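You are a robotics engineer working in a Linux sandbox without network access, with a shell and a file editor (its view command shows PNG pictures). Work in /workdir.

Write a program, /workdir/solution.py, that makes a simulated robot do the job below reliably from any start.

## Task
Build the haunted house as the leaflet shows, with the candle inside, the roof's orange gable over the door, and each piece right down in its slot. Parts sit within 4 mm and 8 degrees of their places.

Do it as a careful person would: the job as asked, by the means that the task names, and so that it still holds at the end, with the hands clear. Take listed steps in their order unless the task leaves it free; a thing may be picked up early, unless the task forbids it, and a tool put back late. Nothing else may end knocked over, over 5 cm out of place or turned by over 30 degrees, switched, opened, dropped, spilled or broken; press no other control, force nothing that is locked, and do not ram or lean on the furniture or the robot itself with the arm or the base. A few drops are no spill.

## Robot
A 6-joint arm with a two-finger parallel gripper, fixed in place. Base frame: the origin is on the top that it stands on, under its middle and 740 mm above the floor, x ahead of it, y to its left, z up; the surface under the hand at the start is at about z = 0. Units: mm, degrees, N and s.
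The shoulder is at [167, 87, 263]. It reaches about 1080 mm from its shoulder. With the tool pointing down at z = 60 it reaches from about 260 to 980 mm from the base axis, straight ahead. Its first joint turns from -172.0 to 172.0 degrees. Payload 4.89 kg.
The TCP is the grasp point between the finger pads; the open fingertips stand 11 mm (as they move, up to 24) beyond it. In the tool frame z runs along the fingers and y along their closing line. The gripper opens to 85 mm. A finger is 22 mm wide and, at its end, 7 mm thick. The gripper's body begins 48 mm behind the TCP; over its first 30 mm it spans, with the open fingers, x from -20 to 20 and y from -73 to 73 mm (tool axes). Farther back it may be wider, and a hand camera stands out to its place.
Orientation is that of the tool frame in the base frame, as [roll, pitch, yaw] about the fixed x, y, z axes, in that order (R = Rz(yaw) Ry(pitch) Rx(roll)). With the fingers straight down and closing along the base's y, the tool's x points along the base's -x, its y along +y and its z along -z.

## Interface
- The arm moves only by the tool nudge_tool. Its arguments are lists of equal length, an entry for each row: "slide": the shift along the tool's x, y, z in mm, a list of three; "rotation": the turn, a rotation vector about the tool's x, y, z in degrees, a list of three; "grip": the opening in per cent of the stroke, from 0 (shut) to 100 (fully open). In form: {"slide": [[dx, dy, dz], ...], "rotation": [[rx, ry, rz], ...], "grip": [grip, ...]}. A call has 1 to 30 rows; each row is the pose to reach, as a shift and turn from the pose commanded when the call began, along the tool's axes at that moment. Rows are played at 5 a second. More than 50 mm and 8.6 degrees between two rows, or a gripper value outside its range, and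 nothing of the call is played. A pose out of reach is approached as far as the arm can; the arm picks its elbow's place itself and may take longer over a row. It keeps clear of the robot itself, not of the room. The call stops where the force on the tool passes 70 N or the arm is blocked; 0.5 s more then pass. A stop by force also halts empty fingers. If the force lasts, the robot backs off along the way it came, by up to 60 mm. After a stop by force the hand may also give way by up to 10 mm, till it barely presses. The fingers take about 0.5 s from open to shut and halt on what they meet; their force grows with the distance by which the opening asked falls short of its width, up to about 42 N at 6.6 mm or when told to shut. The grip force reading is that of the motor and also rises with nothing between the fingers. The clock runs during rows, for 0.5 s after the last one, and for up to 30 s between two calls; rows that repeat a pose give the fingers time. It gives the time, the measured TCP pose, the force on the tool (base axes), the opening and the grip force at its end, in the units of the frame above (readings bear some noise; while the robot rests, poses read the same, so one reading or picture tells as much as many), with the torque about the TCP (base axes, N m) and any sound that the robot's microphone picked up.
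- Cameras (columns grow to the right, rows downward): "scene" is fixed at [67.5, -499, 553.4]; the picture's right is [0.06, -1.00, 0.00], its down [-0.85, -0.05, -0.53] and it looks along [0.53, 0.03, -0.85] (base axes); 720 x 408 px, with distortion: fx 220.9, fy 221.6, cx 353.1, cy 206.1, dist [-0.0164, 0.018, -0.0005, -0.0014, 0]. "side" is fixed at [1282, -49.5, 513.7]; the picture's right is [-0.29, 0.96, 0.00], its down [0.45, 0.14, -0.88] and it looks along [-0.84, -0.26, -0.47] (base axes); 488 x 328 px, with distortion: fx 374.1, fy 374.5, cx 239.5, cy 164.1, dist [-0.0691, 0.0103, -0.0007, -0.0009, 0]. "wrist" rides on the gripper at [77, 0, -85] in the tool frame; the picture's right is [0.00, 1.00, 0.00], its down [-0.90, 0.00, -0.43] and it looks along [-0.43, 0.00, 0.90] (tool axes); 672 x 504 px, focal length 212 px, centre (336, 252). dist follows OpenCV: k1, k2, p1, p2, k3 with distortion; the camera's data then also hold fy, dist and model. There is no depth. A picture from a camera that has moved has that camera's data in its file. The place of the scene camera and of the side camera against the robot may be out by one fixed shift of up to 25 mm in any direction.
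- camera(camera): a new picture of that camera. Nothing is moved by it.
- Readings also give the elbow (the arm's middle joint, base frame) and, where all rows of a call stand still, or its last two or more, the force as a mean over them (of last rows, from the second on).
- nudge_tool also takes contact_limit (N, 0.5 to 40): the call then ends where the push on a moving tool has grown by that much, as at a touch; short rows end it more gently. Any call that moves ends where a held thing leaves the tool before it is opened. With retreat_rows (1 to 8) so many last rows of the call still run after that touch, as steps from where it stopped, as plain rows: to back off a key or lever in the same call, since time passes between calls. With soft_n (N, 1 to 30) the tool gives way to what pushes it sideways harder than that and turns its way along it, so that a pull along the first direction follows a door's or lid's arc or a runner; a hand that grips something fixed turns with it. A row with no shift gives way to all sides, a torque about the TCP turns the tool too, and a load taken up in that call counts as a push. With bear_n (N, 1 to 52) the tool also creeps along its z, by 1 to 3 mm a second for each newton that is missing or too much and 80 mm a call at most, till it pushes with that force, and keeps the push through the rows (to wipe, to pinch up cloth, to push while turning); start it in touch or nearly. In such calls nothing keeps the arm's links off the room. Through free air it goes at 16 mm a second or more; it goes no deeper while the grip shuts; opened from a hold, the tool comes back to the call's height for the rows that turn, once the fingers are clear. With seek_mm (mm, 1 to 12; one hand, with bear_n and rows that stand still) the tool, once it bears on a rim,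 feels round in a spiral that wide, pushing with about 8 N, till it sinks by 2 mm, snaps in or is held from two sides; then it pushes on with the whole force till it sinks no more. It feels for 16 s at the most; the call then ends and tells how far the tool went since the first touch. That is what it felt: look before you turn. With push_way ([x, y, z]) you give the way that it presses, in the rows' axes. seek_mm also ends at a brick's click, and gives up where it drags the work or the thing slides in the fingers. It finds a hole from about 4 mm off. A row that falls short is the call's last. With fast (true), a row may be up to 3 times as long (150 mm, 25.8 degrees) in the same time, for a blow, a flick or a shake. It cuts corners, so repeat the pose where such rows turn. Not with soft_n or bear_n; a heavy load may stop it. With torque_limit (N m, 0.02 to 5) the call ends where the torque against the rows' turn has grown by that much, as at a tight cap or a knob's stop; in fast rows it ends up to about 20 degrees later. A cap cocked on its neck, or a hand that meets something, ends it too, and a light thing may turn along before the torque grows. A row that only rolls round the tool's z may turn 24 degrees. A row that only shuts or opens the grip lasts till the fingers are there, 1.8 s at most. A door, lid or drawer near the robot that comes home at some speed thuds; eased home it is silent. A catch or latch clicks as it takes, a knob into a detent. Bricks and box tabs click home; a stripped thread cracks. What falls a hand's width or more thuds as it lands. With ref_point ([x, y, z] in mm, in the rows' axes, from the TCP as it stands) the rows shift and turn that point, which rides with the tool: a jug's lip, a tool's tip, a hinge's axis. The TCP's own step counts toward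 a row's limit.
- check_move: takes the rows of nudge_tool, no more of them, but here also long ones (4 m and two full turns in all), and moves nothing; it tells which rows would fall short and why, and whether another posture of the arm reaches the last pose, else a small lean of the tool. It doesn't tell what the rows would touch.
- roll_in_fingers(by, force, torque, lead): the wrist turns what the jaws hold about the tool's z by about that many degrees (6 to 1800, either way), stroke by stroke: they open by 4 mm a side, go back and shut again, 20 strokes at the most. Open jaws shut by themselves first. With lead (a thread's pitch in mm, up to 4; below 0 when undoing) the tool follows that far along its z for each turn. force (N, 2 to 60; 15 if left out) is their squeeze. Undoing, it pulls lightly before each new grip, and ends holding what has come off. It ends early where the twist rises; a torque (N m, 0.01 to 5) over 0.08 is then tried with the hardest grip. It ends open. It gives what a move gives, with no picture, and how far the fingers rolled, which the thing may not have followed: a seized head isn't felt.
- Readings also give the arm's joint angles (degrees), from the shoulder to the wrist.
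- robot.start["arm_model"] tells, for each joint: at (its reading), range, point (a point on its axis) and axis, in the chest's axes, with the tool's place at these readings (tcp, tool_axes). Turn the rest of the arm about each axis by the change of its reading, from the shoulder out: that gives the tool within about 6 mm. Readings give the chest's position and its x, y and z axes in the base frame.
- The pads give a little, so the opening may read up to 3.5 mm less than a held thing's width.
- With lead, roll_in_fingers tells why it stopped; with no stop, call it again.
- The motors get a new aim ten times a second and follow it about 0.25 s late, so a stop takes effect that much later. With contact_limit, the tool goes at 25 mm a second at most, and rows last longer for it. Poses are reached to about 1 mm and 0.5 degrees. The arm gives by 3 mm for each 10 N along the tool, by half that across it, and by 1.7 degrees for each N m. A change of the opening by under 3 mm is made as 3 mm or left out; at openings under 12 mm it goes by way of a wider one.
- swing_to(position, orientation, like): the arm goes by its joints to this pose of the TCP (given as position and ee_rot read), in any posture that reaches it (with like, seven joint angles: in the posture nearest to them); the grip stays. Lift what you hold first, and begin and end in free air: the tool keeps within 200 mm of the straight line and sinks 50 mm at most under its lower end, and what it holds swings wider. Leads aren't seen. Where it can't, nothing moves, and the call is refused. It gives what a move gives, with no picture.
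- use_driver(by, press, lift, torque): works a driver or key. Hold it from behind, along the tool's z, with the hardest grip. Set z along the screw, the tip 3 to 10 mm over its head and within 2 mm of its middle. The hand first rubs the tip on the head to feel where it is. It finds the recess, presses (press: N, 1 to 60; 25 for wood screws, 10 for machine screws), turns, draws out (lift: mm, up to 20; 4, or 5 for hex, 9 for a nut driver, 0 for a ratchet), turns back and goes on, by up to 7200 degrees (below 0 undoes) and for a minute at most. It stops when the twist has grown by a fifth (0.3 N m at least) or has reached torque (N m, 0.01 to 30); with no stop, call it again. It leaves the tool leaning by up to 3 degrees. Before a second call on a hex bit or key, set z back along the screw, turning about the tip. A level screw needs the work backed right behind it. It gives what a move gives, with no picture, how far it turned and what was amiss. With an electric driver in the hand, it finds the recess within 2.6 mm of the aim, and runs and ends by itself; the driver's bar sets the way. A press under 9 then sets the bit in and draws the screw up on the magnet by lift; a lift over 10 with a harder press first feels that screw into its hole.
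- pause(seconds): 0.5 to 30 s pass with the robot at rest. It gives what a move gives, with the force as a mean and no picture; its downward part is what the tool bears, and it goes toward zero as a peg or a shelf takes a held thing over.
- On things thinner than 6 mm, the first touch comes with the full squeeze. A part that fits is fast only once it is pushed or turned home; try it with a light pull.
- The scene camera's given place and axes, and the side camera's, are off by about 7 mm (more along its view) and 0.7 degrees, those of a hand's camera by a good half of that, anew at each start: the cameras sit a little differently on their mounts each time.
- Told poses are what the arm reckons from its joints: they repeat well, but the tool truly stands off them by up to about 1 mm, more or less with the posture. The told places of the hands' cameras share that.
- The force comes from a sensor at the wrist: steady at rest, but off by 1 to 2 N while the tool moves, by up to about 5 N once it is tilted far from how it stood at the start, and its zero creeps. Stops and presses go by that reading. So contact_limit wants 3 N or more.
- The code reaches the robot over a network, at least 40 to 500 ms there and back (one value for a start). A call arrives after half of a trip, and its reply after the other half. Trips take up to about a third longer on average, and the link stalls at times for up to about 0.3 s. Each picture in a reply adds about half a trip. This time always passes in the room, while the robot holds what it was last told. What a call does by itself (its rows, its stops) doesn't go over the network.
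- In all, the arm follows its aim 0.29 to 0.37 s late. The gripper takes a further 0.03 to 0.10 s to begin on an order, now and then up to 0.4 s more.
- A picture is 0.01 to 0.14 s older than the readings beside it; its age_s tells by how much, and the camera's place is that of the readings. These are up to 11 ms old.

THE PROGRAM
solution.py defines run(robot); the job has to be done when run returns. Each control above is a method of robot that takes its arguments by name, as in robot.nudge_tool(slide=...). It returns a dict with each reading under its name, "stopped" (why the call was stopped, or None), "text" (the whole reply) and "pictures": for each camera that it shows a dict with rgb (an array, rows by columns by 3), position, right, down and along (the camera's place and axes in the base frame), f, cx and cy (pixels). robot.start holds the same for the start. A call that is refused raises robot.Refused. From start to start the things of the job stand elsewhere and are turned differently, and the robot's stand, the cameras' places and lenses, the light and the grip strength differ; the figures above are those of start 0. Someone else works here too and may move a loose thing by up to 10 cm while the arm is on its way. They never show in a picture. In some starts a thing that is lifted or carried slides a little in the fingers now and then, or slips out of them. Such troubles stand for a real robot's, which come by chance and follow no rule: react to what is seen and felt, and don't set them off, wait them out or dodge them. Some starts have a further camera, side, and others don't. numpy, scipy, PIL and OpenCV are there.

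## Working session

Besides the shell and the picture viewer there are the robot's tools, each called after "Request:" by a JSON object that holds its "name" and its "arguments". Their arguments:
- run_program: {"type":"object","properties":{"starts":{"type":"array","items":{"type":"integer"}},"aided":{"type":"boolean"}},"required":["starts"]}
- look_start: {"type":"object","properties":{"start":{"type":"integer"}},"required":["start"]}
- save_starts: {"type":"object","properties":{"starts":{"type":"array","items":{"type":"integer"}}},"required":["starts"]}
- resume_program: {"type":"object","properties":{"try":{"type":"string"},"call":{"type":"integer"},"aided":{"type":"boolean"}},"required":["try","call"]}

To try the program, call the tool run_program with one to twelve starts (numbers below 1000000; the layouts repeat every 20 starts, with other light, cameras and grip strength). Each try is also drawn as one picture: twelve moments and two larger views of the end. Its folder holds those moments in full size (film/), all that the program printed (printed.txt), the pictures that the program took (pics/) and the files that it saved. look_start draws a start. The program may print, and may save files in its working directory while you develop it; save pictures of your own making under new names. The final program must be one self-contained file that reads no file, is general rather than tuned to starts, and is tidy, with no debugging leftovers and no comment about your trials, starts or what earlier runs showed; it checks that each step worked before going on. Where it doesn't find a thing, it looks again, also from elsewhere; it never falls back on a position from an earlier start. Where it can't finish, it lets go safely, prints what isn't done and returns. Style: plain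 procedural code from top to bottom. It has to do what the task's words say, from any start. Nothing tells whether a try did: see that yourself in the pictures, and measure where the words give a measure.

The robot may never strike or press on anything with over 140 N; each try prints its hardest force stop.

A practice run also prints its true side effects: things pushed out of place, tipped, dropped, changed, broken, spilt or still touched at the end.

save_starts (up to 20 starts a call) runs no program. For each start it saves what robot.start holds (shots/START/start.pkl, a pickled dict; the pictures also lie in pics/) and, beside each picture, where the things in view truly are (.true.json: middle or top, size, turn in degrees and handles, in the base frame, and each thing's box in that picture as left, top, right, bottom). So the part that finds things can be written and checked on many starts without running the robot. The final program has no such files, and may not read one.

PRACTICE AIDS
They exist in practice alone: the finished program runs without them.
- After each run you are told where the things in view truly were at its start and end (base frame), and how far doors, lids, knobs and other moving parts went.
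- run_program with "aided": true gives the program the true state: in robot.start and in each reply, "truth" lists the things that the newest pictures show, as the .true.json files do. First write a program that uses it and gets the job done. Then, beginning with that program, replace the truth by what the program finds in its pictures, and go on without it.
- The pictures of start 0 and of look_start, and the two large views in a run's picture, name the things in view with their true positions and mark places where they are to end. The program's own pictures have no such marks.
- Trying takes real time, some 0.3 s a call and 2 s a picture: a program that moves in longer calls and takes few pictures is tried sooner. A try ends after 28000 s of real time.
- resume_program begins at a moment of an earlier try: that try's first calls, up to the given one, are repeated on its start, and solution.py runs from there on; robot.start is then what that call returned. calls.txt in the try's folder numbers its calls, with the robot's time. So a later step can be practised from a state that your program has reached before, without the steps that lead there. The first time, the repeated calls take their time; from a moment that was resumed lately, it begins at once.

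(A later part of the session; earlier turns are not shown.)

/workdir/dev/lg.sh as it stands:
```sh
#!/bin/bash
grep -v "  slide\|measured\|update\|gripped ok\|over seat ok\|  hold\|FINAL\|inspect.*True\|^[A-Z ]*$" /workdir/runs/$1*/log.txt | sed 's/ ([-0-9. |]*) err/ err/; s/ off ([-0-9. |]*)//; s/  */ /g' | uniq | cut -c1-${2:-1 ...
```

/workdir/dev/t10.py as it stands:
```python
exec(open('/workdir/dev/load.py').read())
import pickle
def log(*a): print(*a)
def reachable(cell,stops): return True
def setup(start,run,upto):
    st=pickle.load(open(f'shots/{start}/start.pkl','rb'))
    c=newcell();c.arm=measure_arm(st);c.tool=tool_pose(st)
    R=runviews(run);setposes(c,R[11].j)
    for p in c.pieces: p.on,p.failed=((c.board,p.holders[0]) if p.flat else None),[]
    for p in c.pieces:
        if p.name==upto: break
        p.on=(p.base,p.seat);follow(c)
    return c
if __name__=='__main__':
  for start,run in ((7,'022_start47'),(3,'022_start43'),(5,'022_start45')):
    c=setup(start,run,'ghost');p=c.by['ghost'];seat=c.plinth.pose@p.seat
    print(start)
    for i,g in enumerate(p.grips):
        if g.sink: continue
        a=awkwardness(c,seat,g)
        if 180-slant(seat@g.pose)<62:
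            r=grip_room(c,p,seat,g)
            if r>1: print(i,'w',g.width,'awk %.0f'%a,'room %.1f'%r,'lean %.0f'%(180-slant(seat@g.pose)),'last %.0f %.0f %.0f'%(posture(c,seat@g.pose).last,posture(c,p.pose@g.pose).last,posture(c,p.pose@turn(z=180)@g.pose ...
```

```bash
cd /workdir && cat src/e_find.py src/z_dev.py
```

```text
# ---------------------------------------------------------------- finding things

def take_view(cell):
    picture = cell.robot.camera(camera="wrist")
    cell.truth = picture.get("truth", [])  #dev
    logview(cell, picture)  #dev
    picture = picture["pictures"]["wrist"]
    gripper = placed(jaws(round(cell.width)), camera_pose(picture) @ inv(cell.camera))
    return make_view(picture, cell.mount, gripper)


def viewpoint(cell, target, azimuth, slope, distance):
    """The tool pose from which the camera looks down at the target, past the fingers."""
    aim = shift(*target) @ turn(z=azimuth) @ turn(y=slope) @ shift(z=distance)
    return aim @ FLIP @ turn(y=18) @ shift(*-cell.camera[:3, 3])


def look_from(cell, candidates, count):
    """Takes pictures from the first few candidates that are free, within reach and well apart."""
    views, used = [], []
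    for azimuth, pose in candidates:
        if len(views) == count:
            break
        if any(abs((azimuth - other + 180) % 360 - 180) < 55 for other in used):
            continue
        if not within_range(cell, pose) or room(cell, pose, 85) < 30:
            continue
        if not reachable(cell, [at_height(pose, max(pose[2, 3], cell.tool[2, 3])), pose]):
            continue
        with suppress(NoWay):
            travel(cell, pose, 85)
            views.append(take_view(cell))
            used.append(azimuth)
    if not views:
        raise NoWay("there is no place to look from")
    return views


def look_over(cell, target, count=2, distance=330):
    """Pictures of a stretch of the table."""
    front = heading(cell.plinth.pose) - 90
    return look_from(cell, [(front + side, viewpoint(cell, target, front + side, 25, distance + extra))
                            for extra in (0, 70) for side in (0, 75, -75, 135, -135, 180)], count)


def look_at(cell, item, pose, count=2):
    """Close pictures of a thing, from the sides that show most of it."""
    target, rated = moved(pose, item.middle), []
    blank = SimpleNamespace(focal=1.0, centre=np.full(2, 100.0), size=np.full(2, 200))
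    for side, slope, distance in product(range(0, 360, 30), (40, 22), (235, 310)):
        azimuth = heading(cell.board.pose) + side
        tool = viewpoint(cell, target, azimuth, slope, distance)
        blank.pose, blank.focal = tool @ cell.camera, 40.0
        seen = len(seen_edges(item, pose, blank, surroundings(cell, item))[0])
        facing = abs((blank.pose[:3, 3] - target) @ pose[:3, 1]) / distance
        effort = abs(unwound(cell, tool)[6] - unwound(cell, cell.tool)[6])
        rated.append((seen * (0.5 + facing) / distance / (1 + effort / 400), azimuth, tool))
    rated.sort(key=lambda entry: -entry[0])
    return look_from(cell, [entry[1:] for entry in rated], count)


def find_plinth(cell):
    """Finds the plinth from above, and on it measures how the camera sits on the hand."""
    plinth = cell.plinth
    go(cell, [at_height(cell.tool, max(cell.tool[2, 3], 340))])
    for x, y in ((540, -130), (520, 200), (420, -400), (720, -100), (350, 400)):
        pose = shift(x, y, 340) @ turn(z=180) @ FLIP @ turn(y=10)
        if not reachable(cell, [pose]):
            continue
        travel(cell, pose, 85)
        views = [take_view(cell)]
        found = search(plinth, (x, y), 560, views, [], tumbled=False)
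        log("plinth search", [round(float(f), 2) for f, _ in found[:3]])  #dev
        if not found or found[0][0] < 0.3:
            continue
        plinth.pose = cell.board.pose = cell.leaflet.pose = found[0][1]
        follow(cell)
        cell.rest = plinth.pose @ shift(0, -30, 300) @ turn(z=-90) @ FLIP
        for aside, side, slope, distance in ((40, 90, 30, 310), (60, 0, 5, 230), (0, 0, 42, 290), (-60, 0, 15, 250),
                                             (-30, -90, 32, 330)):
            target, azimuth = moved(plinth.pose, np.array([aside, 0, PLINTH_TOP])), heading(plinth.pose) - 90 + side
            views += look_from(cell, [(azimuth, viewpoint(cell, target, azimuth + veer, slope, distance + extra))
                                      for extra in (0, 50) for veer in (0, -25, 25, -50, 50)], 1)
        cell.mount, fit = calibrate(plinth, views)
        log("calib", len(views), cell.mount[:3, 3].round(1), rotation_vector(cell.mount).round(2), round(fit, 2), versus(cell, plinth))  #dev
        if fit > 0.6:
            return views
        for item in (plinth, cell.board, cell.leaflet, *cell.pieces):
            item.pose = None
        cell.mount = np.eye(4)
    raise Setback("the plinth was not found")


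def find_board(cell, views):
    """Measures the board by its rim and its holders; the plinth stands in its middle."""
    board = cell.board
    board.pose = cell.plinth.pose
    for target in ((-290, -60, 20), (250, 40, 20)):
        views = views + look_over(cell, moved(board.pose, np.array(target)))
    board.pose, fit = refine(board, board.pose, views, surroundings(cell, board), SLIDING, (10, 6, 3, 2, 1.5))
    log("board", round(fit, 2), show(inv(cell.plinth.pose) @ board.pose))  #dev
    if fit < 0.4:
        raise Setback("the board was not found")
    cell.leaflet.pose = board.pose
    follow(cell)
    return views


def follow(cell):
    """Pieces that sit in a holder or a seat go where its bearer has been seen to go."""
    for piece in cell.pieces:
        if piece.on is not None and piece.on[0].pose is not None:
            piece.pose = piece.on[0].pose @ piece.on[1]


def update(cell, item, views):
    """Measures a bearer anew where the pictures show enough of it; tells whether they do."""
    others = surroundings(cell, item) + ([placed(cell.held, cell.measured @ cell.hold)] if cell.held else [])
    if edges_in_view(item, views, others) < 80:
        return True
    pose, fit = max((refine(item, item.pose, views, others, SLIDING, reaches)
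                     for reaches in ((2, 1.5, 1.5), (9, 5, 3, 2, 1.5))), key=lambda result: result[1])
    log("   update", item.name, round(fit, 2), show(inv(item.pose) @ pose), versus(cell, placed(item, pose)))  #dev
    if fit > 0.5:
        item.pose = pose
        follow(cell)
    return fit > 0.5


def gable_to_front(cell, pose):
    """Looks at an end of the roof; returns its pose, turned round if need be so that its front is orange."""
    target = moved(pose, np.array([0, 0, 58.0]))
    ways = [heading(pose) + end + veer for veer in (0, 25, -25, 45, -45) for end in (-90, 90)]
    ways.sort(key=lambda way: abs((way - heading(cell.board.pose) + 270) % 360 - 180) > 100)
    view, = look_from(cell, [(way, viewpoint(cell, target, way, slope, 270)) for slope in (45, 33) for way in ways], 1)
    side = np.sign((view.pose[:3, 3] - target) @ pose[:3, 1])
    points = moved(pose, np.array([[x, 58 * side, z] for x in (-6, 0, 6) for z in (56, 61)]))
    red, green, blue = np.median(sample(view.rgb, project(view, points)[None])[0], axis=0) + 5
    log("   gable", side, red, green, blue)  #dev
    orange = red > 1.45 * green and red > 2 * blue
    return pose if orange == (side < 0) else pose @ turn(z=180)


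def slots_for(cell, piece):
    """A piece's seat and its holders, each as a bearer and a pose on it, in every way round that fits."""
    slots = [(piece.base, piece.seat)] + [(cell.board, holder) for holder in piece.holders]
    return [(bearer, slot @ twin) for bearer, slot in slots if bearer.pose is not None for twin in piece.alike]


def slot_at(cell, piece, pose):
    """The seat or holder that a piece at this pose is right down in, if any."""
    for bearer, slot in slots_for(cell, piece):
        distance, angle = apart(piece, pose, bearer.pose @ slot)
        if distance < 3.2 and (slant(pose) if piece.name == "candle" else angle) < 6.5:
            return bearer, slot
    return None


def confirm(cell, piece, pose):
    """Looks closely at where a piece should be; keeps its pose and returns True if it is there."""
    piece.pose = pose
    views = look_at(cell, piece, pose)
    if piece.base.pose is not None and distance_to(piece.base, pose[None, :3, 3])[0] < 30:
        update(cell, piece.base, views)
    others = surroundings(cell, piece)
    pose, fit = refine(piece, piece.pose, views, others, ROCKING)
    if fit < 0.45 or piece.on is None:
        for _, other_pose in search(piece, moved(pose, piece.middle), 110, views, others)[:1]:
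            pose, fit = max((pose, fit + 0.01), refine(piece, other_pose, views, others, ROCKING), key=lambda pair: pair[1])
    paint, slot = painted_share(piece, pose, views, others), slot_at(cell, piece, pose)
    log("  confirm", piece.name, "fit %.2f paint %.2f" % (fit, paint), slot[0].name if slot else "loose", show(inv(piece.pose) @ pose), versus(cell, placed(piece, pose)))  #dev
    if fit < 0.36 or (slot is None and (fit < 0.42 or paint < 0.15)):
        piece.pose, piece.on, piece.lost_at = None, None, moved(pose, piece.middle)
        return False
    if apart(piece, pose, piece.pose)[0] > 30:
        piece.on = None
        return confirm(cell, piece, pose)
    if piece.name == "roof":
        pose = gable_to_front(cell, pose)
        slot = slot_at(cell, piece, pose)
    piece.pose, piece.on = pose, slot
    if slot is not None:
        piece.pose = slot[0].pose @ slot[1]
        if slot[0] is cell.board:
            piece.pose = refine(piece, piece.pose, views, others, NUDGED)[0]
    return True


def look_for(cell, piece, place):
    """Searches a stretch of the table for a piece; tells whether it was found."""
    views, others = look_over(cell, place, 3), surroundings(cell)
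    found = search(piece, place, 260, views, others)
    for bearer, slot in slots_for(cell, piece):
        if clearance(placed(piece, bearer.pose @ slot), surroundings(cell, cell.board, cell.plinth, bearer), 3) > -2:
            pose, fit = refine(piece, bearer.pose @ slot, views, others, NUDGED)
            if fit > max(found[0][0] if found else 0, 0.45) and painted_share(piece, pose, views, others) > 0.3:
                found.insert(0, (fit, pose))
    log("  search", piece.name, cell.count, place.round(), [round(float(f), 2) for f, _ in found[:4]])  #dev
    return bool(found) and found[0][0] > 0.3 and confirm(cell, piece, found[0][1])


def find(cell, piece):
    """Makes sure where a piece is: where it was, else near there, else anywhere on the table."""
    with suppress(NoWay):
        if piece.pose is not None and confirm(cell, piece, piece.pose):
            return
    places = np.array([[-290, 60], [270, 60], [0, -110], [-290, -140], [0, 120], [200, -140], [-480, 40], [-100, -300]])
    if piece.lost_at is not None:
        near = np.clip(moved(inv(cell.board.pose), piece.lost_at)[:2], places.min(axis=0), (400, 150))
        places = [near, *places[np.argsort(norm(places - near, axis=1))]]
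    for x, y in places:
        piece.pose = piece.on = None
        with suppress(NoWay):
            if look_for(cell, piece, moved(cell.board.pose, np.array([x, y, 0.0]))):
                return
    raise Setback(f"the {piece.name} was not found")


def survey(cell, views):
    """A first guess at the loose pieces, so that the hand keeps clear of them."""
    for piece in cell.pieces:
        if piece.on is None:
            found = search(piece, cell.board.pose[:2, 3], 560, views[-6:], surroundings(cell), tumbled=False)
            log("survey", piece.name, [round(float(f), 2) for f, _ in found[:4]], versus(cell, placed(piece, found[0][1])) if found else "")  #dev
            if found and found[0][0] > 0.3:
                piece.pose = found[0][1]


def inspect(cell):
    """Looks over the house; pieces that are not seen where they were seated count as not done."""
    views = look_over(cell, moved(cell.plinth.pose, np.array([0, 0, 70.0])), 3)
    if not update(cell, cell.plinth, views):
        for fit, pose in search(cell.plinth, cell.plinth.pose[:2, 3], 260, views, [], tumbled=False)[:1]:
            cell.plinth.pose = pose if fit > 0.4 else cell.plinth.pose
            follow(cell)
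    for piece in cell.pieces:
        others = surroundings(cell, piece)
        if piece.done and edges_in_view(piece, views, others) > 0.45 * len(piece.edges):
            pose, fit = refine(piece, piece.pose, views, others, NUDGED)
            piece.done = fit > 0.36 and slot_at(cell, piece, pose) is not None
            log("  inspect", piece.name, "%.2f" % fit, "share %.2f" % (edges_in_view(piece, views, others) / len(piece.edges)), piece.done, versus(cell, piece))  #dev


def log(*a):
    with open('log.txt', 'a') as f: f.write(' '.join(str(x) for x in a) + '\n')
def brief(r): return 'F=%s w=%.1f g=%.0f%s' % (r['wrist_force'], r['gripper_width'], r['grip_force'], ' STOP' if r['stopped'] else '')
def show(T): return '(%.1f %.1f %.1f | %.1f %.1f %.1f)' % (*T[:3, 3], *rotation_vector(T))
NAMES = {'plinth': 'house plinth', 'board': 'house board', 'candle': 'flameless candle', 'roof': 'house roof', 'bat': 'wooden bat', 'trunk': 'tree trunk', 'crown': 'tree crown', 'ghost': 'wooden ghost',
         'left wall': 'side wall', 'right wall': 'side wall', 'left fence': 'picket fence', 'right fence': 'picket fence'}
def centre_of(item, pose): return moved(pose, np.array([0, 0, 26.0]) if item.name == 'candle' else item.middle)
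def true_of(cell, item, pose):
    T = [t for t in cell.truth if t['name'] == NAMES.get(item.name, item.name)]
    return min(T, key=lambda t: norm(np.array(t['centre']) - centre_of(item, pose))) if T else None
def versus(cell, item):
    t = true_of(cell, item, item.pose)
    if t is None: return 'no truth'
    return 'err %s yaw %.1f tilt %.0f/%s' % ((centre_of(item, item.pose) - t['centre']).round(1), (heading(item.pose) - t['yaw'] + 180) % 360 - 180, slant(item.pose), t['tilt'])
def inhand(cell):
    p = cell.measured @ cell.hold; t = true_of(cell, cell.held, p)
    if t is None: return 'no truth'
    d = cell.measured[:3, :3].T @ (np.array(t['centre']) - centre_of(cell.held, p))
    return '%s d=%s tilt %.0f/%s w=%.1f' % ('SLID' if norm(d) > 2 or abs(t['tilt'] - slant(p)) > 2.5 else 'ok', d.round(1), slant(p), t['tilt'], cell.width)
SLIDES = []
def fake_slide(cell, piece):
    if piece.name not in SLIDES: return
    SLIDES.remove(piece.name); held, cell.held = cell.held, None; d = np.random.default_rng().uniform(4, 11)
    o = cell.opening; set_fingers(cell, cell.width + 13); go(cell, [shift(z=d) @ cell.tool], 5); set_fingers(cell, o); cell.held = held; log('  FAKE slide %.1f' % d)
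def logview(cell, reply):
    import json
    cell.count = getattr(cell, 'count', 0) + 1
    with open('views.jsonl', 'a') as f:
        f.write(json.dumps(dict(n=cell.count, width=cell.width, mount=cell.mount.tolist(), tool=cell.measured.tolist(), held=cell.held.name if cell.held else None, hold=cell.hold.tolist() if cell.held else None,
                                poses={i.name: i.pose.tolist() for i in cell.things if i.pose is not None}, truth=cell.truth)) + '\n')
def skip(cell, piece, setback):
    if 'practice' in str(setback): cell.patience += 1; log('DROPPED', piece.name, 'from K', moved(inv(cell.plinth.pose), piece.lost_at).round())
    elif piece is not None and ('not found' in str(setback) or 'no grip' in str(setback) or piece.tries > 7):
        log('SKIP', piece.name); cell.pieces.remove(piece); cell.patience += 2
        for p in list(cell.pieces):
            if p.base is piece or (piece.name.endswith('wall') and p.name in ('roof', 'bat', 'chimney', 'right wall', 'left wall')[:3 + 2 * (piece.name[0] in 'dw')]) or (piece.name, p.name) == ('trunk', 'crown'): cell.pieces.remove(p)
DROPS = []; LAYS = []
def inject(cell, piece, goal):
    if piece.name in LAYS:
        LAYS.remove(piece.name); lay_down(cell, piece); piece.lost_at = piece.pose[:3, 3]
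        raise Setback(f'the {piece.name} was laid down (practice)')
    if piece.name not in DROPS: return
    DROPS.remove(piece.name); DROPS.append('-')
    stops = route(cell, goal, cell.width)
    if stops is None: return
    poses = path(cell, stops[:2]); k = np.random.default_rng().integers(1, len(poses) + 1)
    play(cell, poses[:k])
    cell.held = None; piece.pose, piece.lost_at, piece.on = None, moved(cell.measured @ cell.hold, piece.middle), None
    set_fingers(cell, cell.width + 13)
    raise Setback(f'the {piece.name} slipped out of the fingers (practice)')
def final(cell):
    for p in cell.pieces: log('FINAL', p.name, versus(cell, p) if p.pose is not None else None)
```

```bash
cd /workdir && cat src/f_build.py
```

```text
# ---------------------------------------------------------------- planning a move

SPREAD = 13         # how much wider than a piece the fingers open
STANDOFF = 75       # how far along its axis the hand comes in and draws back


def free_spot(cell, piece):
    """The place on the table in front of the board that is farthest from other things."""
    spots = [cell.board.pose @ shift(x, -230) for x in (-20, -120, -220, 60)]
    return max(spots, key=lambda spot: min(150, *(distance_to(item, spot[None, :3, 3] + [0, 0, 20])[0]
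                                                  for item in surroundings(cell, piece, cell.board, cell.plinth))))


def places_for(cell, piece):
    """Where a piece can be set down: in its seat, in an empty holder, or on the table."""
    others, places = surroundings(cell, piece, cell.board), []
    for bearer, slot in slots_for(cell, piece):
        pose = bearer.pose @ slot
        if bearer is piece.base:
            places.append(SimpleNamespace(on=(bearer, slot), pose=pose, cost=20 * piece.flat * len(places)))
        elif all(clearance(placed(piece, shift(z=z) @ pose), others, 4) >= 4 for z in (0, 40)):
            places.append(SimpleNamespace(on=(bearer, slot), pose=pose, cost=150))
    spot = free_spot(cell, piece)
    return places + [SimpleNamespace(on=None, pose=spot @ turn(z=z) @ rest,
                                     cost=380 if piece.flat and abs(rest[2, 1]) < 0.5 else 220)
                     for z in range(0, 360, 45) for rest in piece.rests]


def awkwardness(cell, pose, grip):
    """A cost for leaning the hand, for a sloping jaw line and for winding the wrist."""
    tool = pose @ grip.pose
    if not within_range(cell, tool):
        return np.inf
    lean = 180 - slant(tool)
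    return grip.cost / 2 + lean + lean ** 2 / 80 + 60 * abs(tool[2, 1]) + 0.15 * abs(posture(cell, tool).last)


def way_out(cell, piece, tool):
    """The direction that frees a piece: straight up or, from under something, back along the hand."""
    up, back, others = np.array([0, 0, 1.0]), -tool[:3, 2], surroundings(cell, piece)
    if piece.on is not None:
        return up
    least = min(clearance(piece, others, 3), 0) - 1.5
    for way in (up, back, back * [1, 1, 0.25] / norm(back * [1, 1, 0.25])):
        if all(clearance(placed(piece, shift(*way * length) @ piece.pose), others, 3) > least for length in (10, 25, 45, 70)):
            return way
    return None


def grip_room(cell, piece, pose, grip):
    """The least gap round the hand as it comes in, shuts on a piece at this pose, and lifts it."""
    tool, others = shift(z=grip.sink) @ pose @ grip.pose, surroundings(cell, piece)
    shut, wide = hand(round(grip.width)), hand(round(min(grip.width + SPREAD, 85)))
    way = way_out(cell, piece, tool) if pose is piece.pose else np.array([0, 0, 1.0])
    if way is None or (grip.sink and pose is piece.pose and abs(pose[2, 1]) < 0.5):
        return 0.0
    least = arm_room(cell, tool) / 2
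    hands = [placed(shut, shift(*way * rise) @ tool) for rise in (0, 20, 50)]
    hands += [placed(wide, shift(z=rise) @ tool @ shift(z=-back))
              for back, rise in ((0, 0), (10, 0), (25, 0), (45, 0), (STANDOFF, 0), (STANDOFF, 40))]
    for body in hands:
        if least > 0:
            least = min(least, clearance(body, others, 8))
    for back in (0, 15, 35):
        if least > 0:
            body = placed(wide, shift(z=500) @ grip.pose @ shift(z=-back))
            least = min(least, clearance(body, [placed(piece, shift(z=500))], 8) + 2)
    return least


def hindrance(cell, piece, pose, grip):
    """A cost for a tight fit round the hand; infinite if it has no room or the arm cannot get there."""
    gap, tool = grip_room(cell, piece, pose, grip), pose @ grip.pose
    back = tool @ shift(z=-STANDOFF)
    stops = [at_height(back, max(250, back[2, 3])), back, shift(z=-4) @ tool, shift(z=60) @ tool]
    if gap < 1.2 or not (reachable(cell, stops) or reachable(cell, [cell.rest, *stops])):
        return np.inf
    return 15 * max(5.5 - gap, 0) ** 2


def cheapest_moves(costs, places, goals):
    """The cheapest chain of (place, grip, next place) from the last place to one of the first `goals`."""
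    value = np.array([0 if i < goals else np.inf for i in range(len(places))])
    extra = np.array([place.cost for place in places])
    for _ in range(4):
        onward = costs + (value + extra)[:, None]
        value = np.minimum(value, (costs + onward.min(axis=0)).min(axis=1))
    onward, here, moves = costs + (value + extra)[:, None], len(places) - 1, []
    while here >= goals and np.isfinite(value[here]):
        grip = (costs[here] + onward.min(axis=0)).argmin()
        moves.append((here, grip, onward[:, grip].argmin()))
        here = moves[-1][2]
    return moves


def next_move(cell, piece):
    """The grip to take, and where to set the piece down, on the best way to its seat."""
    places = places_for(cell, piece) + [SimpleNamespace(on=piece.on, pose=piece.pose, cost=1000)]
    costs = np.array([[awkwardness(cell, place.pose, grip) for grip in piece.grips] for place in places])
    costs[np.ix_([place.on is not None for place in places], [not grip.exact for grip in piece.grips])] = np.inf
    np.add.at(costs[-1], piece.failed, 80)
    tested = set()
    while moves := cheapest_moves(costs, places, len(piece.alike)):
        untested = [(place, grip) for start, grip, end in moves for place in (start, end) if (place, grip) not in tested]
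        if not untested:
            log("  plan", piece.name, "tested", len(tested), [(int(a), int(g), int(b), "seat" if b < len(piece.alike) else "holder" if places[b].on else "table", "w%d" % piece.grips[g].width, "lean %.0f %.0f" % tuple(180 - slant(places[i].pose @ piece.grips[g].pose) for i in (a, b)), "room %.1f %.1f" % tuple(grip_room(cell, piece, places[i].pose, piece.grips[g]) for i in (a, b))) for a, g, b in moves])  #dev
            return moves[0][1], places[moves[0][2]]
        place, grip = untested[0]
        tested.add((place, grip))
        costs[place, grip] += hindrance(cell, piece, places[place].pose, piece.grips[grip])
    while np.isfinite(costs[-1, grip := costs[-1].argmin()]):
        if (len(places) - 1, grip) in tested:
            log("  plan", piece.name, "tested", len(tested), "LAY", grip, "w%d" % piece.grips[grip].width, "lean %.0f" % (180 - slant(piece.pose @ piece.grips[grip].pose)))  #dev
            return grip, None
        tested.add((len(places) - 1, grip))
        costs[-1, grip] += hindrance(cell, piece, piece.pose, piece.grips[grip])
    raise Setback(f"no grip reaches the {piece.name}")


# ---------------------------------------------------------------- handling the pieces

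def held_edges(cell, view):
    """Points on the held piece's edges just where this picture shows them, in the tool's frame."""
    pose = view.gripper.pose @ cell.hold
    points, pixels, normals = seen_edges(cell.held, pose, view, [view.gripper])
    offsets, strength = nearest_edges(view, pixels, normals, 5)
    local = moved(inv(view.pose) @ pose, points)
    local[:, :2] += normals * offsets[:, None] * local[:, 2:] / view.focal
    return moved(inv(view.gripper.pose) @ view.pose, local)[strength > 0], normals[strength > 0]


def slide_in_fingers(view, points, normals):
    """The shift and turn between the pads that bring these edges onto the picture; downward is likeliest."""
    tool = view.gripper.pose
    shifts = np.array([[x, 0.0, z] for x in range(-30, 31) for z in range(-10, 41)])
    fall = np.maximum(-shifts @ tool[2, :3], 0)
    doubt = 0.003 * fall + 0.015 * norm(shifts + np.outer(fall, tool[2, :3]), axis=1)
    # A flat piece held by its faces shows few edges across its rim, so these count as much as all others.
    crosswise = abs(normals[:, 1]) > 0.7
    weights = 0.5 / np.where(crosswise, crosswise.sum(), (~crosswise).sum())
    layers = direction_layers(*normals.T)
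    results = []
    for angle in range(-30, 31, 2):
        local = moved(inv(view.pose) @ tool, moved(turn(y=angle), points) + shifts[:, None])
        scores = edge_maps(view)[(layers, *nearest_pixels(view, *local.transpose(2, 0, 1)))] @ weights
        scores = scores - doubt - 0.008 * abs(angle)
        results.append((scores.max(), shift(*shifts[scores.argmax()]) @ turn(y=angle)))
    return max(results, key=lambda result: result[0])[1]


def measure_hold(cell, view):
    """Corrects where the held piece is taken to be in the hand, if it has slid since it was gripped."""
    hold, points, normals = cell.as_gripped
    if len(points) > 5:
        slid = slide_in_fingers(view, points, normals) @ hold
        log("  slide", show(slid @ inv(hold)), len(points))  #dev
        distance, angle = apart(cell.held, hold, slid)
        cell.hold = slid if distance > 2.2 or angle > 3 else hold


def pick_up(cell, piece, grip):
    tool = piece.pose @ grip.pose
    way = way_out(cell, piece, tool)
    travel(cell, tool @ shift(z=-STANDOFF), grip.width + SPREAD)
    if piece.on is None:
        pose, fit = refine(piece, piece.pose, [take_view(cell)], surroundings(cell, piece), NUDGED)
        log("  hover", piece.name, round(fit, 2), show(inv(piece.pose) @ pose))  #dev
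        if fit < 0.3 or apart(piece, pose, piece.pose)[0] > 3:
            raise Setback(f"the {piece.name} is no longer where it was")
    if not play(cell, path(cell, [tool], 5), touch=6) and norm((inv(tool) @ cell.measured)[:3, 3]) > 2:
        log("  met", brief(cell.reply), "off", show(inv(tool) @ cell.measured))  #dev
        raise Setback(f"the fingers met something near the {piece.name}")
    set_fingers(cell, grip.width - 12 if grip.width > 25 else 0)
    log("  shut", brief(cell.reply), "off", show(inv(tool) @ cell.measured))  #dev
    if not -3 < cell.width - grip.width < (2.5 if grip.width == THICK else 6):
        raise Setback(f"the fingers did not get the {piece.name}")
    miss = inv(cell.measured) @ tool
    cell.held, cell.hold = piece, shift(miss[0, 3], 0, miss[2, 3]) @ turn(y=rotation_vector(miss)[1]) @ inv(grip.pose)
    cell.as_gripped, piece.on = (cell.hold, *held_edges(cell, take_view(cell))), None
    log("  gripped", inhand(cell))  #dev
    fake_slide(cell, piece)  #dev
    go(cell, [shift(*way * (16 if way[2] == 1 else 70)) @ cell.tool], 5)


def lower(cell, tool, push):
    """Goes down by feel to a little below this pose; returns how far above it the tool has stayed."""
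    play(cell, path(cell, [shift(z=-5 - push / 3) @ tool], 3), touch=push)
    log("  gap %.1f" % (cell.measured[2, 3] - tool[2, 3]), show(inv(tool) @ cell.measured), brief(cell.reply))  #dev
    return cell.measured[2, 3] - tool[2, 3]


def find_slot(cell, pose):
    """Tries the held piece at this pose and at points all round it, till it sinks home."""
    rings = [(0, 0)] + [(radius, angle + 45 * odd) for radius in (1.8, 3.4) for odd in (0, 1) for angle in range(0, 360, 90)]
    for radius, angle in rings:
        tool = shift(*moved(turn(z=heading(pose) + angle), np.array([radius, 0, 0]))) @ pose @ inv(cell.hold)
        go(cell, [at_height(tool, cell.tool[2, 3])], 10)
        if lower(cell, tool, 5) < 1.5 or lower(cell, tool, 14) < 4:
            return True
        go(cell, [shift(z=6) @ cell.tool], 10)
    return False


def let_go(cell, piece, on):
    piece.pose, piece.on, cell.held = cell.measured @ cell.hold, on, None
    follow(cell)
    set_fingers(cell, cell.width + SPREAD)
    go(cell, [cell.tool @ shift(z=-STANDOFF)], 15)


def put_down(cell, piece, place):
    """Carries the held piece to a place, lowers it by feel, and lets go once it is right down."""
    rise = next(z for z in range(25, 400, 5)
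                if clearance(placed(piece, shift(z=z) @ place.pose), surroundings(cell), 12) >= 12) + 15
    inject(cell, piece, shift(z=rise) @ place.pose @ inv(cell.hold))  #dev
    travel(cell, shift(z=rise) @ place.pose @ inv(cell.hold))
    for _ in range(2):
        view = take_view(cell)
        log("  over seat", inhand(cell))  #dev
        measure_hold(cell, view)
        log("  measured", inhand(cell))  #dev
        if place.on is not None:
            if not update(cell, place.on[0], [view]) and place.on[0] is not cell.board:
                raise Setback(f"the {place.on[0].name} is not where it was")
            place.pose = place.on[0].pose @ place.on[1]
        go(cell, [shift(z=rise - 20) @ place.pose @ inv(cell.hold)], 10)
        if find_slot(cell, place.pose) if place.on else lower(cell, place.pose @ inv(cell.hold), 4) < 8:
            return let_go(cell, piece, place.on)
        go(cell, [shift(z=rise) @ place.pose @ inv(cell.hold)], 10)
    raise Setback(f"the {piece.name} would not go down into its place")


def lay_down(cell, piece):
    """Sets the held piece down on the free table, as near to a steady stance as the grip allows."""
    spot, body, ways = free_spot(cell, piece), hand(round(min(cell.width + SPREAD, 85))), []
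    downs = np.array([rest[2, :3] for rest in piece.rests[:2 if piece.flat else None]])
    for yaw, lean, side in product(range(0, 360, 30), range(0, 61, 10), range(0, 360, 30)):
        attitude = turn(z=yaw + side) @ turn(y=lean) @ turn(z=-side) @ FLIP @ cell.hold
        tool = spot @ grounded(piece, attitude) @ inv(cell.hold)
        fall = max(-moved(tool, body.corners)[:, 2].min(), 0)
        tilt = np.degrees(np.arccos(np.clip((downs @ attitude[2, :3]).max(), -1, 1)))
        if within_range(cell, tool):
            ways.append((tilt + 2 * fall + 0.05 * abs(posture(cell, tool).last), shift(z=fall) @ tool))
    for _, tool in sorted(ways, key=lambda way: way[0]):
        if room(cell, shift(z=40) @ tool, cell.width + SPREAD) > 25 and reachable(cell, [shift(z=200) @ tool, tool]):
            travel(cell, shift(z=40) @ tool)
            lower(cell, shift(z=-20) @ tool, 4)
            return let_go(cell, piece, None)
    raise Setback(f"there is no place to set the {piece.name} down")


def set_aside(cell, piece):
    """Sets the held piece down in a holder or on the table."""
    grip = SimpleNamespace(width=cell.width, pose=inv(cell.hold), cost=0, sink=4)
    places = [place for place in places_for(cell, piece) if place.on is None or place.on[0] is cell.board]
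    places.sort(key=lambda place: place.cost + awkwardness(cell, place.pose, grip))
    for place in places:
        if within_range(cell, place.pose @ grip.pose) and hindrance(cell, piece, place.pose, grip) < np.inf:
            try:
                return put_down(cell, piece, place)
            except Setback:
                if cell.held is None:
                    raise
                break
    lay_down(cell, piece)


def recover(cell):
    """After a setback: sets down what is still held, opens the fingers and draws the hand back."""
    if cell.held is not None:
        return set_aside(cell, cell.held)
    set_fingers(cell, max(cell.width + SPREAD, cell.opening))
    if room(cell, cell.tool, cell.width) < 15:
        play(cell, path(cell, [cell.tool @ shift(z=-STANDOFF)], 15))


def work_on(cell, piece):
    """Finds a piece; unless it is seen in its seat, moves it there or a stage nearer."""
    find(cell, piece)
    piece.done = piece.on is not None and piece.on[0] is piece.base
    if not piece.done:
        grip, place = next_move(cell, piece)
        piece.failed.append(grip)
        pick_up(cell, piece, piece.grips[grip])
        if place is None:
            lay_down(cell, piece)
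        else:
            put_down(cell, piece, place)


def build(cell):
    """Works through the leaflet. The house is looked over after every setback and at the end."""
    inspected, troubled = False, False
    while not (inspected and all(piece.done for piece in cell.pieces)):
        piece = next((piece for piece in cell.pieces if not piece.done), None)
        try:
            if troubled:
                recover(cell)
            if troubled or piece is None:
                inspect(cell)
                inspected, troubled = True, False
            else:
                log(piece.name.upper())  #dev
                inspected = False
                piece.tries += 1
                if piece.tries > 16:
                    raise Setback(f"the {piece.name} does not stay in its seat")
                work_on(cell, piece)
        except Setback as setback:
            print(f"Setback: {setback}.")
            log("SETBACK", setback)  #dev
            troubled, cell.patience = True, cell.patience - 1
            skip(cell, piece, setback)  #dev
            if cell.patience < 0:
                raise


def withdraw(cell):
    """Ends with the hand empty and clear of the work."""
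    try:
        recover(cell)
        travel(cell, cell.rest)
    except Setback:
        if cell.held is not None:
            play(cell, path(cell, [at_height(cell.tool, 0)], 5), touch=4)
            cell.held = None
        set_fingers(cell, cell.width + SPREAD)
        play(cell, path(cell, [cell.tool @ shift(z=-STANDOFF)], 10), touch=10)


def run(robot):
    plinth = make_plinth()
    tool = tool_pose(robot.start)
    cell = SimpleNamespace(robot=robot, arm=measure_arm(robot.start), tool=tool, measured=tool, rest=tool, patience=24,
                           opening=85, width=85, held=None, hold=None, as_gripped=None, mount=np.eye(4),
                           camera=inv(tool) @ camera_pose(robot.start["pictures"]["wrist"]),
                           plinth=plinth, board=make_board(), leaflet=make_leaflet(), pieces=make_pieces(plinth))
    cell.things = [make_stand(), cell.board, cell.leaflet, plinth, *cell.pieces]
    for piece in cell.pieces:
        piece.on = (cell.board, piece.holders[0]) if piece.flat else None
        piece.done, piece.tries, piece.failed, piece.lost_at = False, 0, [], None
    try:
        survey(cell, find_board(cell, find_plinth(cell)))
        build(cell)
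    except Setback as setback:
        print(f"Stopping, because {setback}.")
    withdraw(cell)
    take_view(cell); final(cell)  #dev
    left = [piece.name for piece in cell.pieces if not piece.done]
    print(f"Not done: {', '.join(left)}." if left else "The house is built.")
```

```bash
cd /workdir && dev/lg.sh 026_start72 170 | grep -v short: | awk '/ghost|fence|bat/ || p {print}' | head -150
```

```text
 confirm bat fit 0.62 paint 0.29 board err [-0.1 -0.2 1.5] yaw -0.1 tilt 1/0
 plan bat tested 4 [(20, 4, 0, 'seat', 'w5', 'lean 20 20', 'room 5.1 5.0')]
SETBACK the bat was laid down (practice)
DROPPED bat from K [ -31. -235. 14.]
 confirm bat fit 0.56 paint 0.10 loose err [-0.3 -0.5 -0.2] yaw -0.5 tilt 89/90
 search bat 138 [312. 195. 0.] [0.56, 0.56, 0.56, 0.56]
 confirm bat fit 0.57 paint 0.09 loose err [-0.6 -0.5 -1.1] yaw 179.9 tilt 93/90
 search bat 143 [377. 105. 0.] [0.56, 0.56, 0.56, 0.56]
 confirm bat fit 0.51 paint 0.09 loose err [-0.3 -0.7 -0.2] yaw -0.3 tilt 91/90
 search bat 148 [314. 310. 0.] [0.54, 0.53, 0.53, 0.54]
 confirm bat fit 0.50 paint 0.11 loose err [-0.1 -0.4 0.1] yaw -0.4 tilt 91/90
 search bat 152 [214. -15. 0.] [0.59, 0.59, 0.59, 0.59]
 confirm bat fit 0.49 paint 0.09 loose err [-0.2 -0.7 -0.8] yaw 179.6 tilt 90/90
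 search bat 157 [562. 330. 0.] [0.52, 0.53, 0.52, 0.52]
 confirm bat fit 0.51 paint 0.10 loose err [-0. -0.5 -0.4] yaw -0.3 tilt 90/90
 search bat 162 [540. -58. 0.] [0.6, 0.59, 0.58, 0.6]
 confirm bat fit 0.51 paint 0.09 loose err [-0.4 -0.9 -0.9] yaw 179.7 tilt 90/90
 search bat 167 [703. 189. 0.] [0.32, 0.27, 0.28, 0.28]
 confirm bat fit 0.27 paint 0.04 loose err [ 401.2 -197.8 33.4] yaw -35.5 tilt 77/90
 search bat 172 [ 306. -206. 0.] [0.33, 0.31, 0.32, 0.3]
 confirm bat fit 0.36 paint 0.02 loose err [ 202.1 -437.7 67.5] yaw 49.4 tilt 19/90
 search bat 177 [824. 337. 0.] [0.15, 0.13, 0.13, 0.13]
SETBACK the bat was not found
SKIP bat
 confirm ghost fit 0.69 paint 0.43 board err [-0.2 -0.1 0.6] yaw -0.3 tilt 1/0
 plan ghost tested 203 [(22, 219, 4, 'holder', 'w41', 'lean 15 15', 'room 8.0 8.0'), (4, 0, 0, 'seat', 'w5', 'lean 0 0', 'room 8.0 3.5')]
SETBACK the ghost was laid down (practice)
DROPPED ghost from K [ -28. -245. 7.]
 confirm ghost fit 0.68 paint 0.47 loose err [0.3 0.3 0.9] yaw 180.0 tilt 90/90
 plan ghost tested 536 [(22, 702, 3, 'holder', 'w27', 'lean 30 60', 'room 7.0 7.0'), (3, 218, 5, 'holder', 'w41', 'lean 15 15', 'room 8.0 8.0'), (5, 0, 0, 'seat', 'w5', '
 hover ghost 0.68 (0.2 0.0 1.3 | 0.0 -0.0 0.0)
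SETBACK the fingers did not get the ghost
 confirm ghost fit 0.68 paint 0.48 loose err [-0.4 -0.1 0.9] yaw 179.9 tilt 90/90
 plan ghost tested 527 [(22, 678, 3, 'holder', 'w27', 'lean 30 60', 'room 4.5 4.5'), (3, 218, 5, 'holder', 'w41', 'lean 15 15', 'room 8.0 8.0'), (5, 0, 0, 'seat', 'w5', '
 hover ghost 0.63 (0.3 0.0 1.6 | -0.0 -0.0 -0.0)
SETBACK the fingers did not get the ghost
 confirm ghost fit 0.68 paint 0.47 loose err [-0.1 0. 1.2] yaw -179.8 tilt 90/90
 plan ghost tested 506 [(22, 682, 3, 'holder', 'w27', 'lean 45 45', 'room 6.5 7.5'), (3, 218, 5, 'holder', 'w41', 'lean 15 15', 'room 8.0 8.0'), (5, 0, 0, 'seat', 'w5', '
 hover ghost 0.62 (0.4 0.0 2.6 | 0.0 0.0 0.0)
SETBACK the ghost slipped out of the fingers
 search ghost 263 [287. 204. 0.] [0.71, 0.71, 0.71, 0.71]
 confirm ghost fit 0.76 paint 0.47 loose err [-0.4 -0.1 0.3] yaw 0.3 tilt 82/83
 plan ghost tested 821 [(22, 665, 6, 'table', 'w27', 'lean 40 30', 'room 7.7 4.0'), (6, 671, 2, 'holder', 'w27', 'lean 45 45', 'room 4.0 7.5'), (2, 219, 4, 'holder', 'w41
 hover ghost 0.76 (-0.5 0.1 0.3 | -0.0 0.0 0.0)
SETBACK the fingers did not get the ghost
 confirm ghost fit 0.70 paint 0.42 loose err [-0.4 -0.3 1. ] yaw -179.8 tilt 84/84
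 plan ghost tested 667 [(22, 466, 15, 'table', 'w27', 'lean 10 0', 'room 8.0 4.0'), (15, 682, 3, 'holder', 'w27', 'lean 45 45', 'room 4.0 7.5'), (3, 218, 5, 'holder', 'w4
 hover ghost 0.66 (0.3 -0.1 -0.3 | -0.0 0.0 -0.0)
SETBACK the fingers did not get the ghost
 confirm ghost fit 0.70 paint 0.49 loose err [-0.7 -0.4 0.5] yaw 179.7 tilt 83/84
 plan ghost tested 632 [(22, 467, 11, 'table', 'w27', 'lean 10 0', 'room 8.0 4.0'), (11, 637, 3, 'holder', 'w31', 'lean 57 33', 'room 4.0 5.8'), (3, 218, 5, 'holder', 'w4
 hover ghost 0.7 (-0.3 -0.0 -0.3 | -0.0 0.0 0.0)
SETBACK the fingers did not get the ghost
 confirm ghost fit 0.71 paint 0.51 loose err [-0.5 -0. 0.9] yaw -179.8 tilt 84/84
 plan ghost tested 673 [(22, 498, 15, 'table', 'w67', 'lean 10 0', 'room 4.6 4.0'), (15, 682, 3, 'holder', 'w27', 'lean 45 45', 'room 4.0 7.5'), (3, 218, 5, 'holder', 'w4
 hover ghost 0.61 (-0.1 -0.0 -0.5 | -0.0 -0.0 -0.0)
 confirm ghost fit 0.68 paint 0.48 loose err [-0.7 -0.2 -0.5] yaw 179.9 tilt 90/90
 plan ghost tested 511 [(22, 637, 3, 'holder', 'w31', 'lean 57 33', 'room 5.8 5.8'), (3, 218, 5, 'holder', 'w41', 'lean 15 15', 'room 8.0 8.0'), (5, 0, 0, 'seat', 'w5', '
 hover ghost 0.61 (0.1 -0.0 -0.2 | 0.0 0.0 -0.0)
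SETBACK the fingers did not get the ghost
SKIP ghost
 confirm right fence fit 0.58 paint 0.40 board err [-0.3 -0.4 -1.7] yaw 0.1 tilt 1/0
 plan right fence tested 23 [(20, 215, 0, 'seat', 'w60', 'lean 15 15', 'room 7.5 8.0')]
SETBACK the right fence was laid down (practice)
DROPPED right fence from K [-207. -236. 8.]
 confirm right fence fit 0.77 paint 0.14 loose err [0.3 0.2 0.3] yaw -0.7 tilt 90/90
 search right fence 303 [450. 343. 0.] [0.73, 0.73, 0.73, 0.73]
 confirm right fence fit 0.72 paint 0.13 loose err [0.4 0.1 0.3] yaw 179.5 tilt 90/90
 search right fence 308 [562. 329. 0.] [0.72, 0.72, 0.72, 0.72]
 confirm right fence fit 0.75 paint 0.12 loose err [0.3 0.2 0.3] yaw -0.5 tilt 90/90
 search right fence 313 [315. 308. 0.] [0.7, 0.69, 0.7, 0.69]
 confirm right fence fit 0.73 paint 0.13 loose err [ 0.3 0. -0.1] yaw 179.5 tilt 90/90
 search right fence 318 [378. 102. 0.] [0.72, 0.71, 0.72, 0.72]
 confirm right fence fit 0.74 paint 0.13 loose err [0.3 0.2 0.2] yaw 179.5 tilt 90/90
 search right fence 323 [703. 187. 0.] [0.75, 0.74, 0.74, 0.74]
 confirm right fence fit 0.74 paint 0.12 loose err [0.1 0.3 0.7] yaw -0.6 tilt 90/90
 search right fence 328 [824. 335. 0.] [0.52, 0.39, 0.4, 0.33]
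 confirm right fence fit 0.61 paint 0.00 board err [-0. -0.1 -0.5] yaw -0.2 tilt 1/0
SETBACK no grip reaches the right fence
SKIP right fence
 confirm left fence fit 0.56 paint 0.00 board err [-0.5 -0.3 0.3] yaw -0.2 tilt 1/0
SETBACK no grip reaches the left fence
SKIP left fence
```

```bash
cd /workdir && ls runs/026_start72 runs/026_start72/pics | head -20; grep -c "" runs/026_start72/calls.txt; cut -d' ' -f2- runs/026_start72/calls.txt | awk '{print $2}' | sort | uniq -c | sort -rn | head; head -5 runs/026_start72/calls.txt; grep "short:" runs/026_start72/log.txt | sed 's/.*\] //' | sed 's/[0-9.]\+/N/g' | cut -c1-120 | sort | uniq -c | sort -rn | head -20
```

```text
runs/026_start72:
calls.txt
film
film.png
log.txt
pics
printed.txt
solution.py
views.jsonl

runs/026_start72/pics:
000_scene.json
000_scene.png
000_side.json
000_side.png
000_wrist.json
000_wrist.png
006_wrist.json
006_wrist.png
011_wrist.json
5924
   5924 s
1 2.7 s nudge_tool
2 3.1 s check_move
3 3.7 s check_move
4 6.8 s nudge_tool
5 7.3 s camera
     91 row N, N (row N: the arm would meet the robot's body; short by N mm and N degrees; another posture of the arm reaches th
     66 degrees a
     63 row N, N, N, N, N (row N: the arm would meet the robot's body; short by N mm and N degrees; another posture of the arm r
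     61 row N, N, N, N, N, N, N (row N: the arm would meet the robot's body; short by N mm and N degrees; another posture of the
     54 degrees 
     46 row N (row N: the arm would meet the robot's body; short by N mm and N degrees; another posture of the arm reaches the l
     40 
     39 deg
     38 degr
     37 row N, N, N, N (row N: the arm would meet the robot's body; short by N mm and N degrees; another posture of the arm reac
     33 row N, N, N (row N: joint N at its end (N is at the shoulder); short by N mm and N degrees; another posture of the arm r
     32 degrees ab
     28 degrees abou
     28 degree
     27 row N, N, N, N, N, N, N, N (row N: the arm would meet the robot's body; short by N mm and N degrees; another posture of 
     25 de
     24 row N (row N: joint N at its end (N is at the shoulder); short by N mm and N degrees; another posture of the arm reaches
     23 degrees abo
     20 row N, N (row N: joint N at its end (N is at the shoulder); short by N mm and N degrees; another posture of the arm reac
     19 row N, N, N (row N: the arm would meet the robot's body; short by N mm and N degrees; another posture of the arm reaches
```

```bash
cd /workdir && cat dev/load.py && cat dev/t13.py | head -40 && dev/lg.sh 026_start67 170 | grep -v short: | grep -i "fence\|MISS\|stopped" | cut -c1-260 | head -60
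```

```text
import sys,glob,json,re,time,os
for f in sorted(glob.glob('/workdir/src/*.py')): exec(compile(open(f).read(),f,'exec'))
CAM=np.eye(4);CAM[:3,0]=0,1,0;CAM[:3,2]=-np.sin(np.radians(25.5)),0,np.cos(np.radians(25.5));CAM[:3,1]=np.cross(CAM[:3,2],CAM[:3,0]);CAM[:3,3]=77,0,-85
def loadview(f,mount=np.eye(4),w=85):
    c=json.load(open(f.replace('.png','.json')));c['rgb']=cv2.imread(f)[:,:,::-1].copy()
    v=make_view(c,mount,placed(jaws(round(w)),camera_pose(c)@inv(CAM)));v.raw=c['rgb'];v.name=f[-13:-10];return v
def overlay(item,pose,v,size=440,others=(),zoom=1.15,col=(0,255,255),im=None):
    P,uv,n=seen_edges(item,pose,v,others)
    c=project(v,moved(pose,item.corners)).clip(-50,700);m=(c.min(0)+c.max(0))/2;s=size/(np.ptp(c,axis=0).max()*zoom+4)
    M=np.array([[-s,0,size/2+s*m[0]],[0,-s,size/2+s*m[1]]]);im=cv2.warpAffine(v.raw,M,(size,size),flags=cv2.INTER_CUBIC)
    im=np.clip(255*(im/230.)**0.7,0,255).astype('uint8');t=n[:,::-1]*[1,-1]*min(.7,4/s)
    for a,b in zip(uv-t,uv+t): cv2.line(im,tuple(((M@[*a,1])*16).astype(int)),tuple(((M@[*b,1])*16).astype(int)),col,1,cv2.LINE_AA,4)
    cv2.putText(im,v.name,(3,14),0,.5,(255,0,0));return im
def sheet(ims,cols,f='/workdir/pics/a.png'):
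    ims=list(ims)
    while len(ims)%cols: ims.append(ims[0]*0)
    cv2.imwrite(f,np.vstack([np.hstack(ims[i:i+cols]) for i in range(0,len(ims),cols)])[:,:,::-1])
def pics(run): return sorted(glob.glob(f'/workdir/runs/{run}/pics/*wrist.png'),key=lambda f:int(f.split('/')[-1].split('_')[0]))
def runviews(run):
    run=glob.glob(f'/workdir/runs/{run}*')[0].split('/')[-1]
    J=[json.loads(l) for l in open(f'/workdir/runs/{run}/views.jsonl')];fs=pics(run)[1:];out=[]
    for j,f in zip(J,fs):
        out.append(SimpleNamespace(f=f,j=j,load=lambda f=f,j=j:loadview(f,np.array(J[-1]['mount']),j['width'])))
    return out
def newcell():
    pl=make_plinth();c=SimpleNamespace(plinth=pl,board=make_board(),leaflet=make_leaflet(),pieces=make_pieces(pl),held=None)
    c.things=[make_stand(),c.board,c.leaflet,pl,*c.pieces];c.by={t.name:t for t in c.things};return c
def setposes(c,j):
    for t in c.things[1:]: t.pose=np.array(j['poses'][t.name]) if t.name in j['poses'] else None
    c.truth=j['truth']
__name__='x'
exec(open('/workdir/dev/t10.py').read())
def state(run,name,n):
    """cell as it was when the piece had been confirmed after view n"""
    R=runviews(run);c=newcell();s=int(run.split('start')[1])%20
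    st=pickle.load(open(f'shots/{s}/start.pkl','rb'));c.arm=measure_arm(st);c.tool=tool_pose(st)
    setposes(c,R[n].j)
    for p in c.pieces:
        p.failed=[];p.on=slot_at(c,p,p.pose) if p.pose is not None else None
    return c,c.by[name],R
CASES=(('023_start48','door wall',38),('023_start48','crown',97),('023_start44','window wall',53),('023_start44','gravestone',127),('023_start44','ghost',153),('023_start44','crown',83))
 confirm right fence fit 0.72 paint 0.37 board err [ 0.3 0.3 -0.2] yaw -0.1 tilt 0/0
 plan right fence tested 46 [(20, 214, 1, 'seat', 'w60', 'lean 15 15', 'room 6.5 8.0')]
 MISS (0.5 -0.8 44.8 | -0.4 -0.4 0.2) time: 5149.5 position: [745.5, -43.4, 35.2] ee_rot: [179.7, -59.7, 149.9] wrist_force: [2.8, 0.1, 0.4] ft_torque: [-0.02, 0.23, 0.13
SETBACK the arm was stopped on its way
 confirm right fence fit 0.78 paint 0.11 loose err [ 0.8 -0. -0.3] yaw -0.4 tilt 90/90
 search right fence 275 [713. -23. -0.] [0.77, 0.77, 0.77, 0.77]
 confirm right fence fit 0.79 paint 0.11 loose err [0.8 0. 0.2] yaw -0.4 tilt 90/90
 search right fence 280 [ 781. -113. -0.] [0.76, 0.76, 0.76, 0.76]
 confirm right fence fit 0.79 paint 0.06 loose err [ 0.9 -0.1 0.2] yaw 179.6 tilt 90/90
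 search right fence 285 [591. 47. -0.] [0.74, 0.74, 0.74, 0.73]
 confirm right fence fit 0.77 paint 0.07 loose err [ 0.6 -0.1 -0.3] yaw 179.5 tilt 90/90
 search right fence 290 [ 491. -143. -0.] [0.73, 0.73, 0.73, 0.72]
 confirm right fence fit 0.78 paint 0.11 loose err [1.1 0. 0.5] yaw -0.4 tilt 90/90
 search right fence 295 [ 781. -313. -0.] [0.77, 0.77, 0.77, 0.77]
 confirm right fence fit 0.78 paint 0.06 loose err [0.9 0. 0.4] yaw 179.6 tilt 90/90
 search right fence 298 [ 971. -293. -0.] [0.86, 0.87, 0.85, 0.69]
 search right fence 301 [ 491. -373. -0.] [0.31, 0.31, 0.29, 0.31]
 confirm right fence fit 0.43 paint 0.00 loose err [-414.3 -257.9 32.4] yaw 2.2 tilt 143/0
 search right fence 306 [ 291. -113. -0.] [0.26, 0.27, 0.31, 0.25]
 search right fence 309 [ 221. -313. -0.] [0.31, 0.28, 0.27]
 confirm right fence fit 0.31 paint 0.03 loose err [-335. -239.6 0.8] yaw 164.7 tilt 48/0
SETBACK the right fence was not found
SKIP right fence
 confirm left fence fit 0.70 paint 0.34 board err [ 0.3 0.3 -0.2] yaw 0.1 tilt 0/0
 plan left fence tested 24 [(22, 215, 0, 'seat', 'w60', 'lean 15 15', 'room 8.0 8.0')]
 MISS (1.4 -0.6 48.1 | -0.1 -0.4 0.1) time: 5624.6 position: [744.6, -43.0, 38.5] ee_rot: [-179.9, -59.8, 149.8] wrist_force: [2.2, -0.2, 0.4] ft_torque: [0.01, 0.18, 0.0
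SETBACK the arm was stopped on its way
 confirm left fence fit 0.74 paint 0.09 loose err [ 1. -0.1 -0.6] yaw -179.7 tilt 90/90
 search left fence 325 [714. -25. -0.] [0.71, 0.71, 0.71, 0.7]
 confirm left fence fit 0.71 paint 0.06 loose err [ 1.1 -0. -0.4] yaw 0.3 tilt 91/90
 search left fence 330 [ 781. -113. -0.] [0.68, 0.67, 0.67, 0.67]
 confirm left fence fit 0.70 paint 0.10 loose err [ 1. 0.1 -0.1] yaw -179.7 tilt 91/90
 search left fence 335 [591. 47. -0.] [0.73, 0.73, 0.73, 0.73]
 confirm left fence fit 0.71 paint 0.06 loose err [ 0.9 0. -0.7] yaw 0.4 tilt 91/90
 search left fence 340 [ 491. -143. -0.] [0.7, 0.69, 0.68, 0.69]
 confirm left fence fit 0.69 paint 0.10 loose err [0.9 0.1 0.3] yaw -179.7 tilt 91/90
 search left fence 345 [ 781. -313. -0.] [0.66, 0.66, 0.66, 0.65]
 confirm left fence fit 0.71 paint 0.07 loose err [ 0.9 0.2 -0. ] yaw 0.3 tilt 91/90
 search left fence 348 [ 971. -293. -0.] [0.85, 0.71, 0.9, 0.87]
 search left fence 351 [ 491. -373. -0.] [0.3, 0.29, 0.32, 0.31]
 confirm left fence fit 0.30 paint 0.00 loose err [-277.6 -441.4 72.9] yaw 83.7 tilt 122/90
 search left fence 356 [ 291. -113. -0.] [0.35, 0.32, 0.27, 0.31]
 confirm left fence fit 0.19 paint 0.06 loose err [-83. 57.8 66.9] yaw -158.9 tilt 57/90
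 search left fence 361 [ 221. -313. -0.] [0.34, 0.33, 0.31, 0.31]
 confirm left fence fit 0.39 paint 0.00 loose err [-353.3 -450.9 68.6] yaw 114.8 tilt 45/90
SETBACK the left fence was not found
SKIP left fence
```

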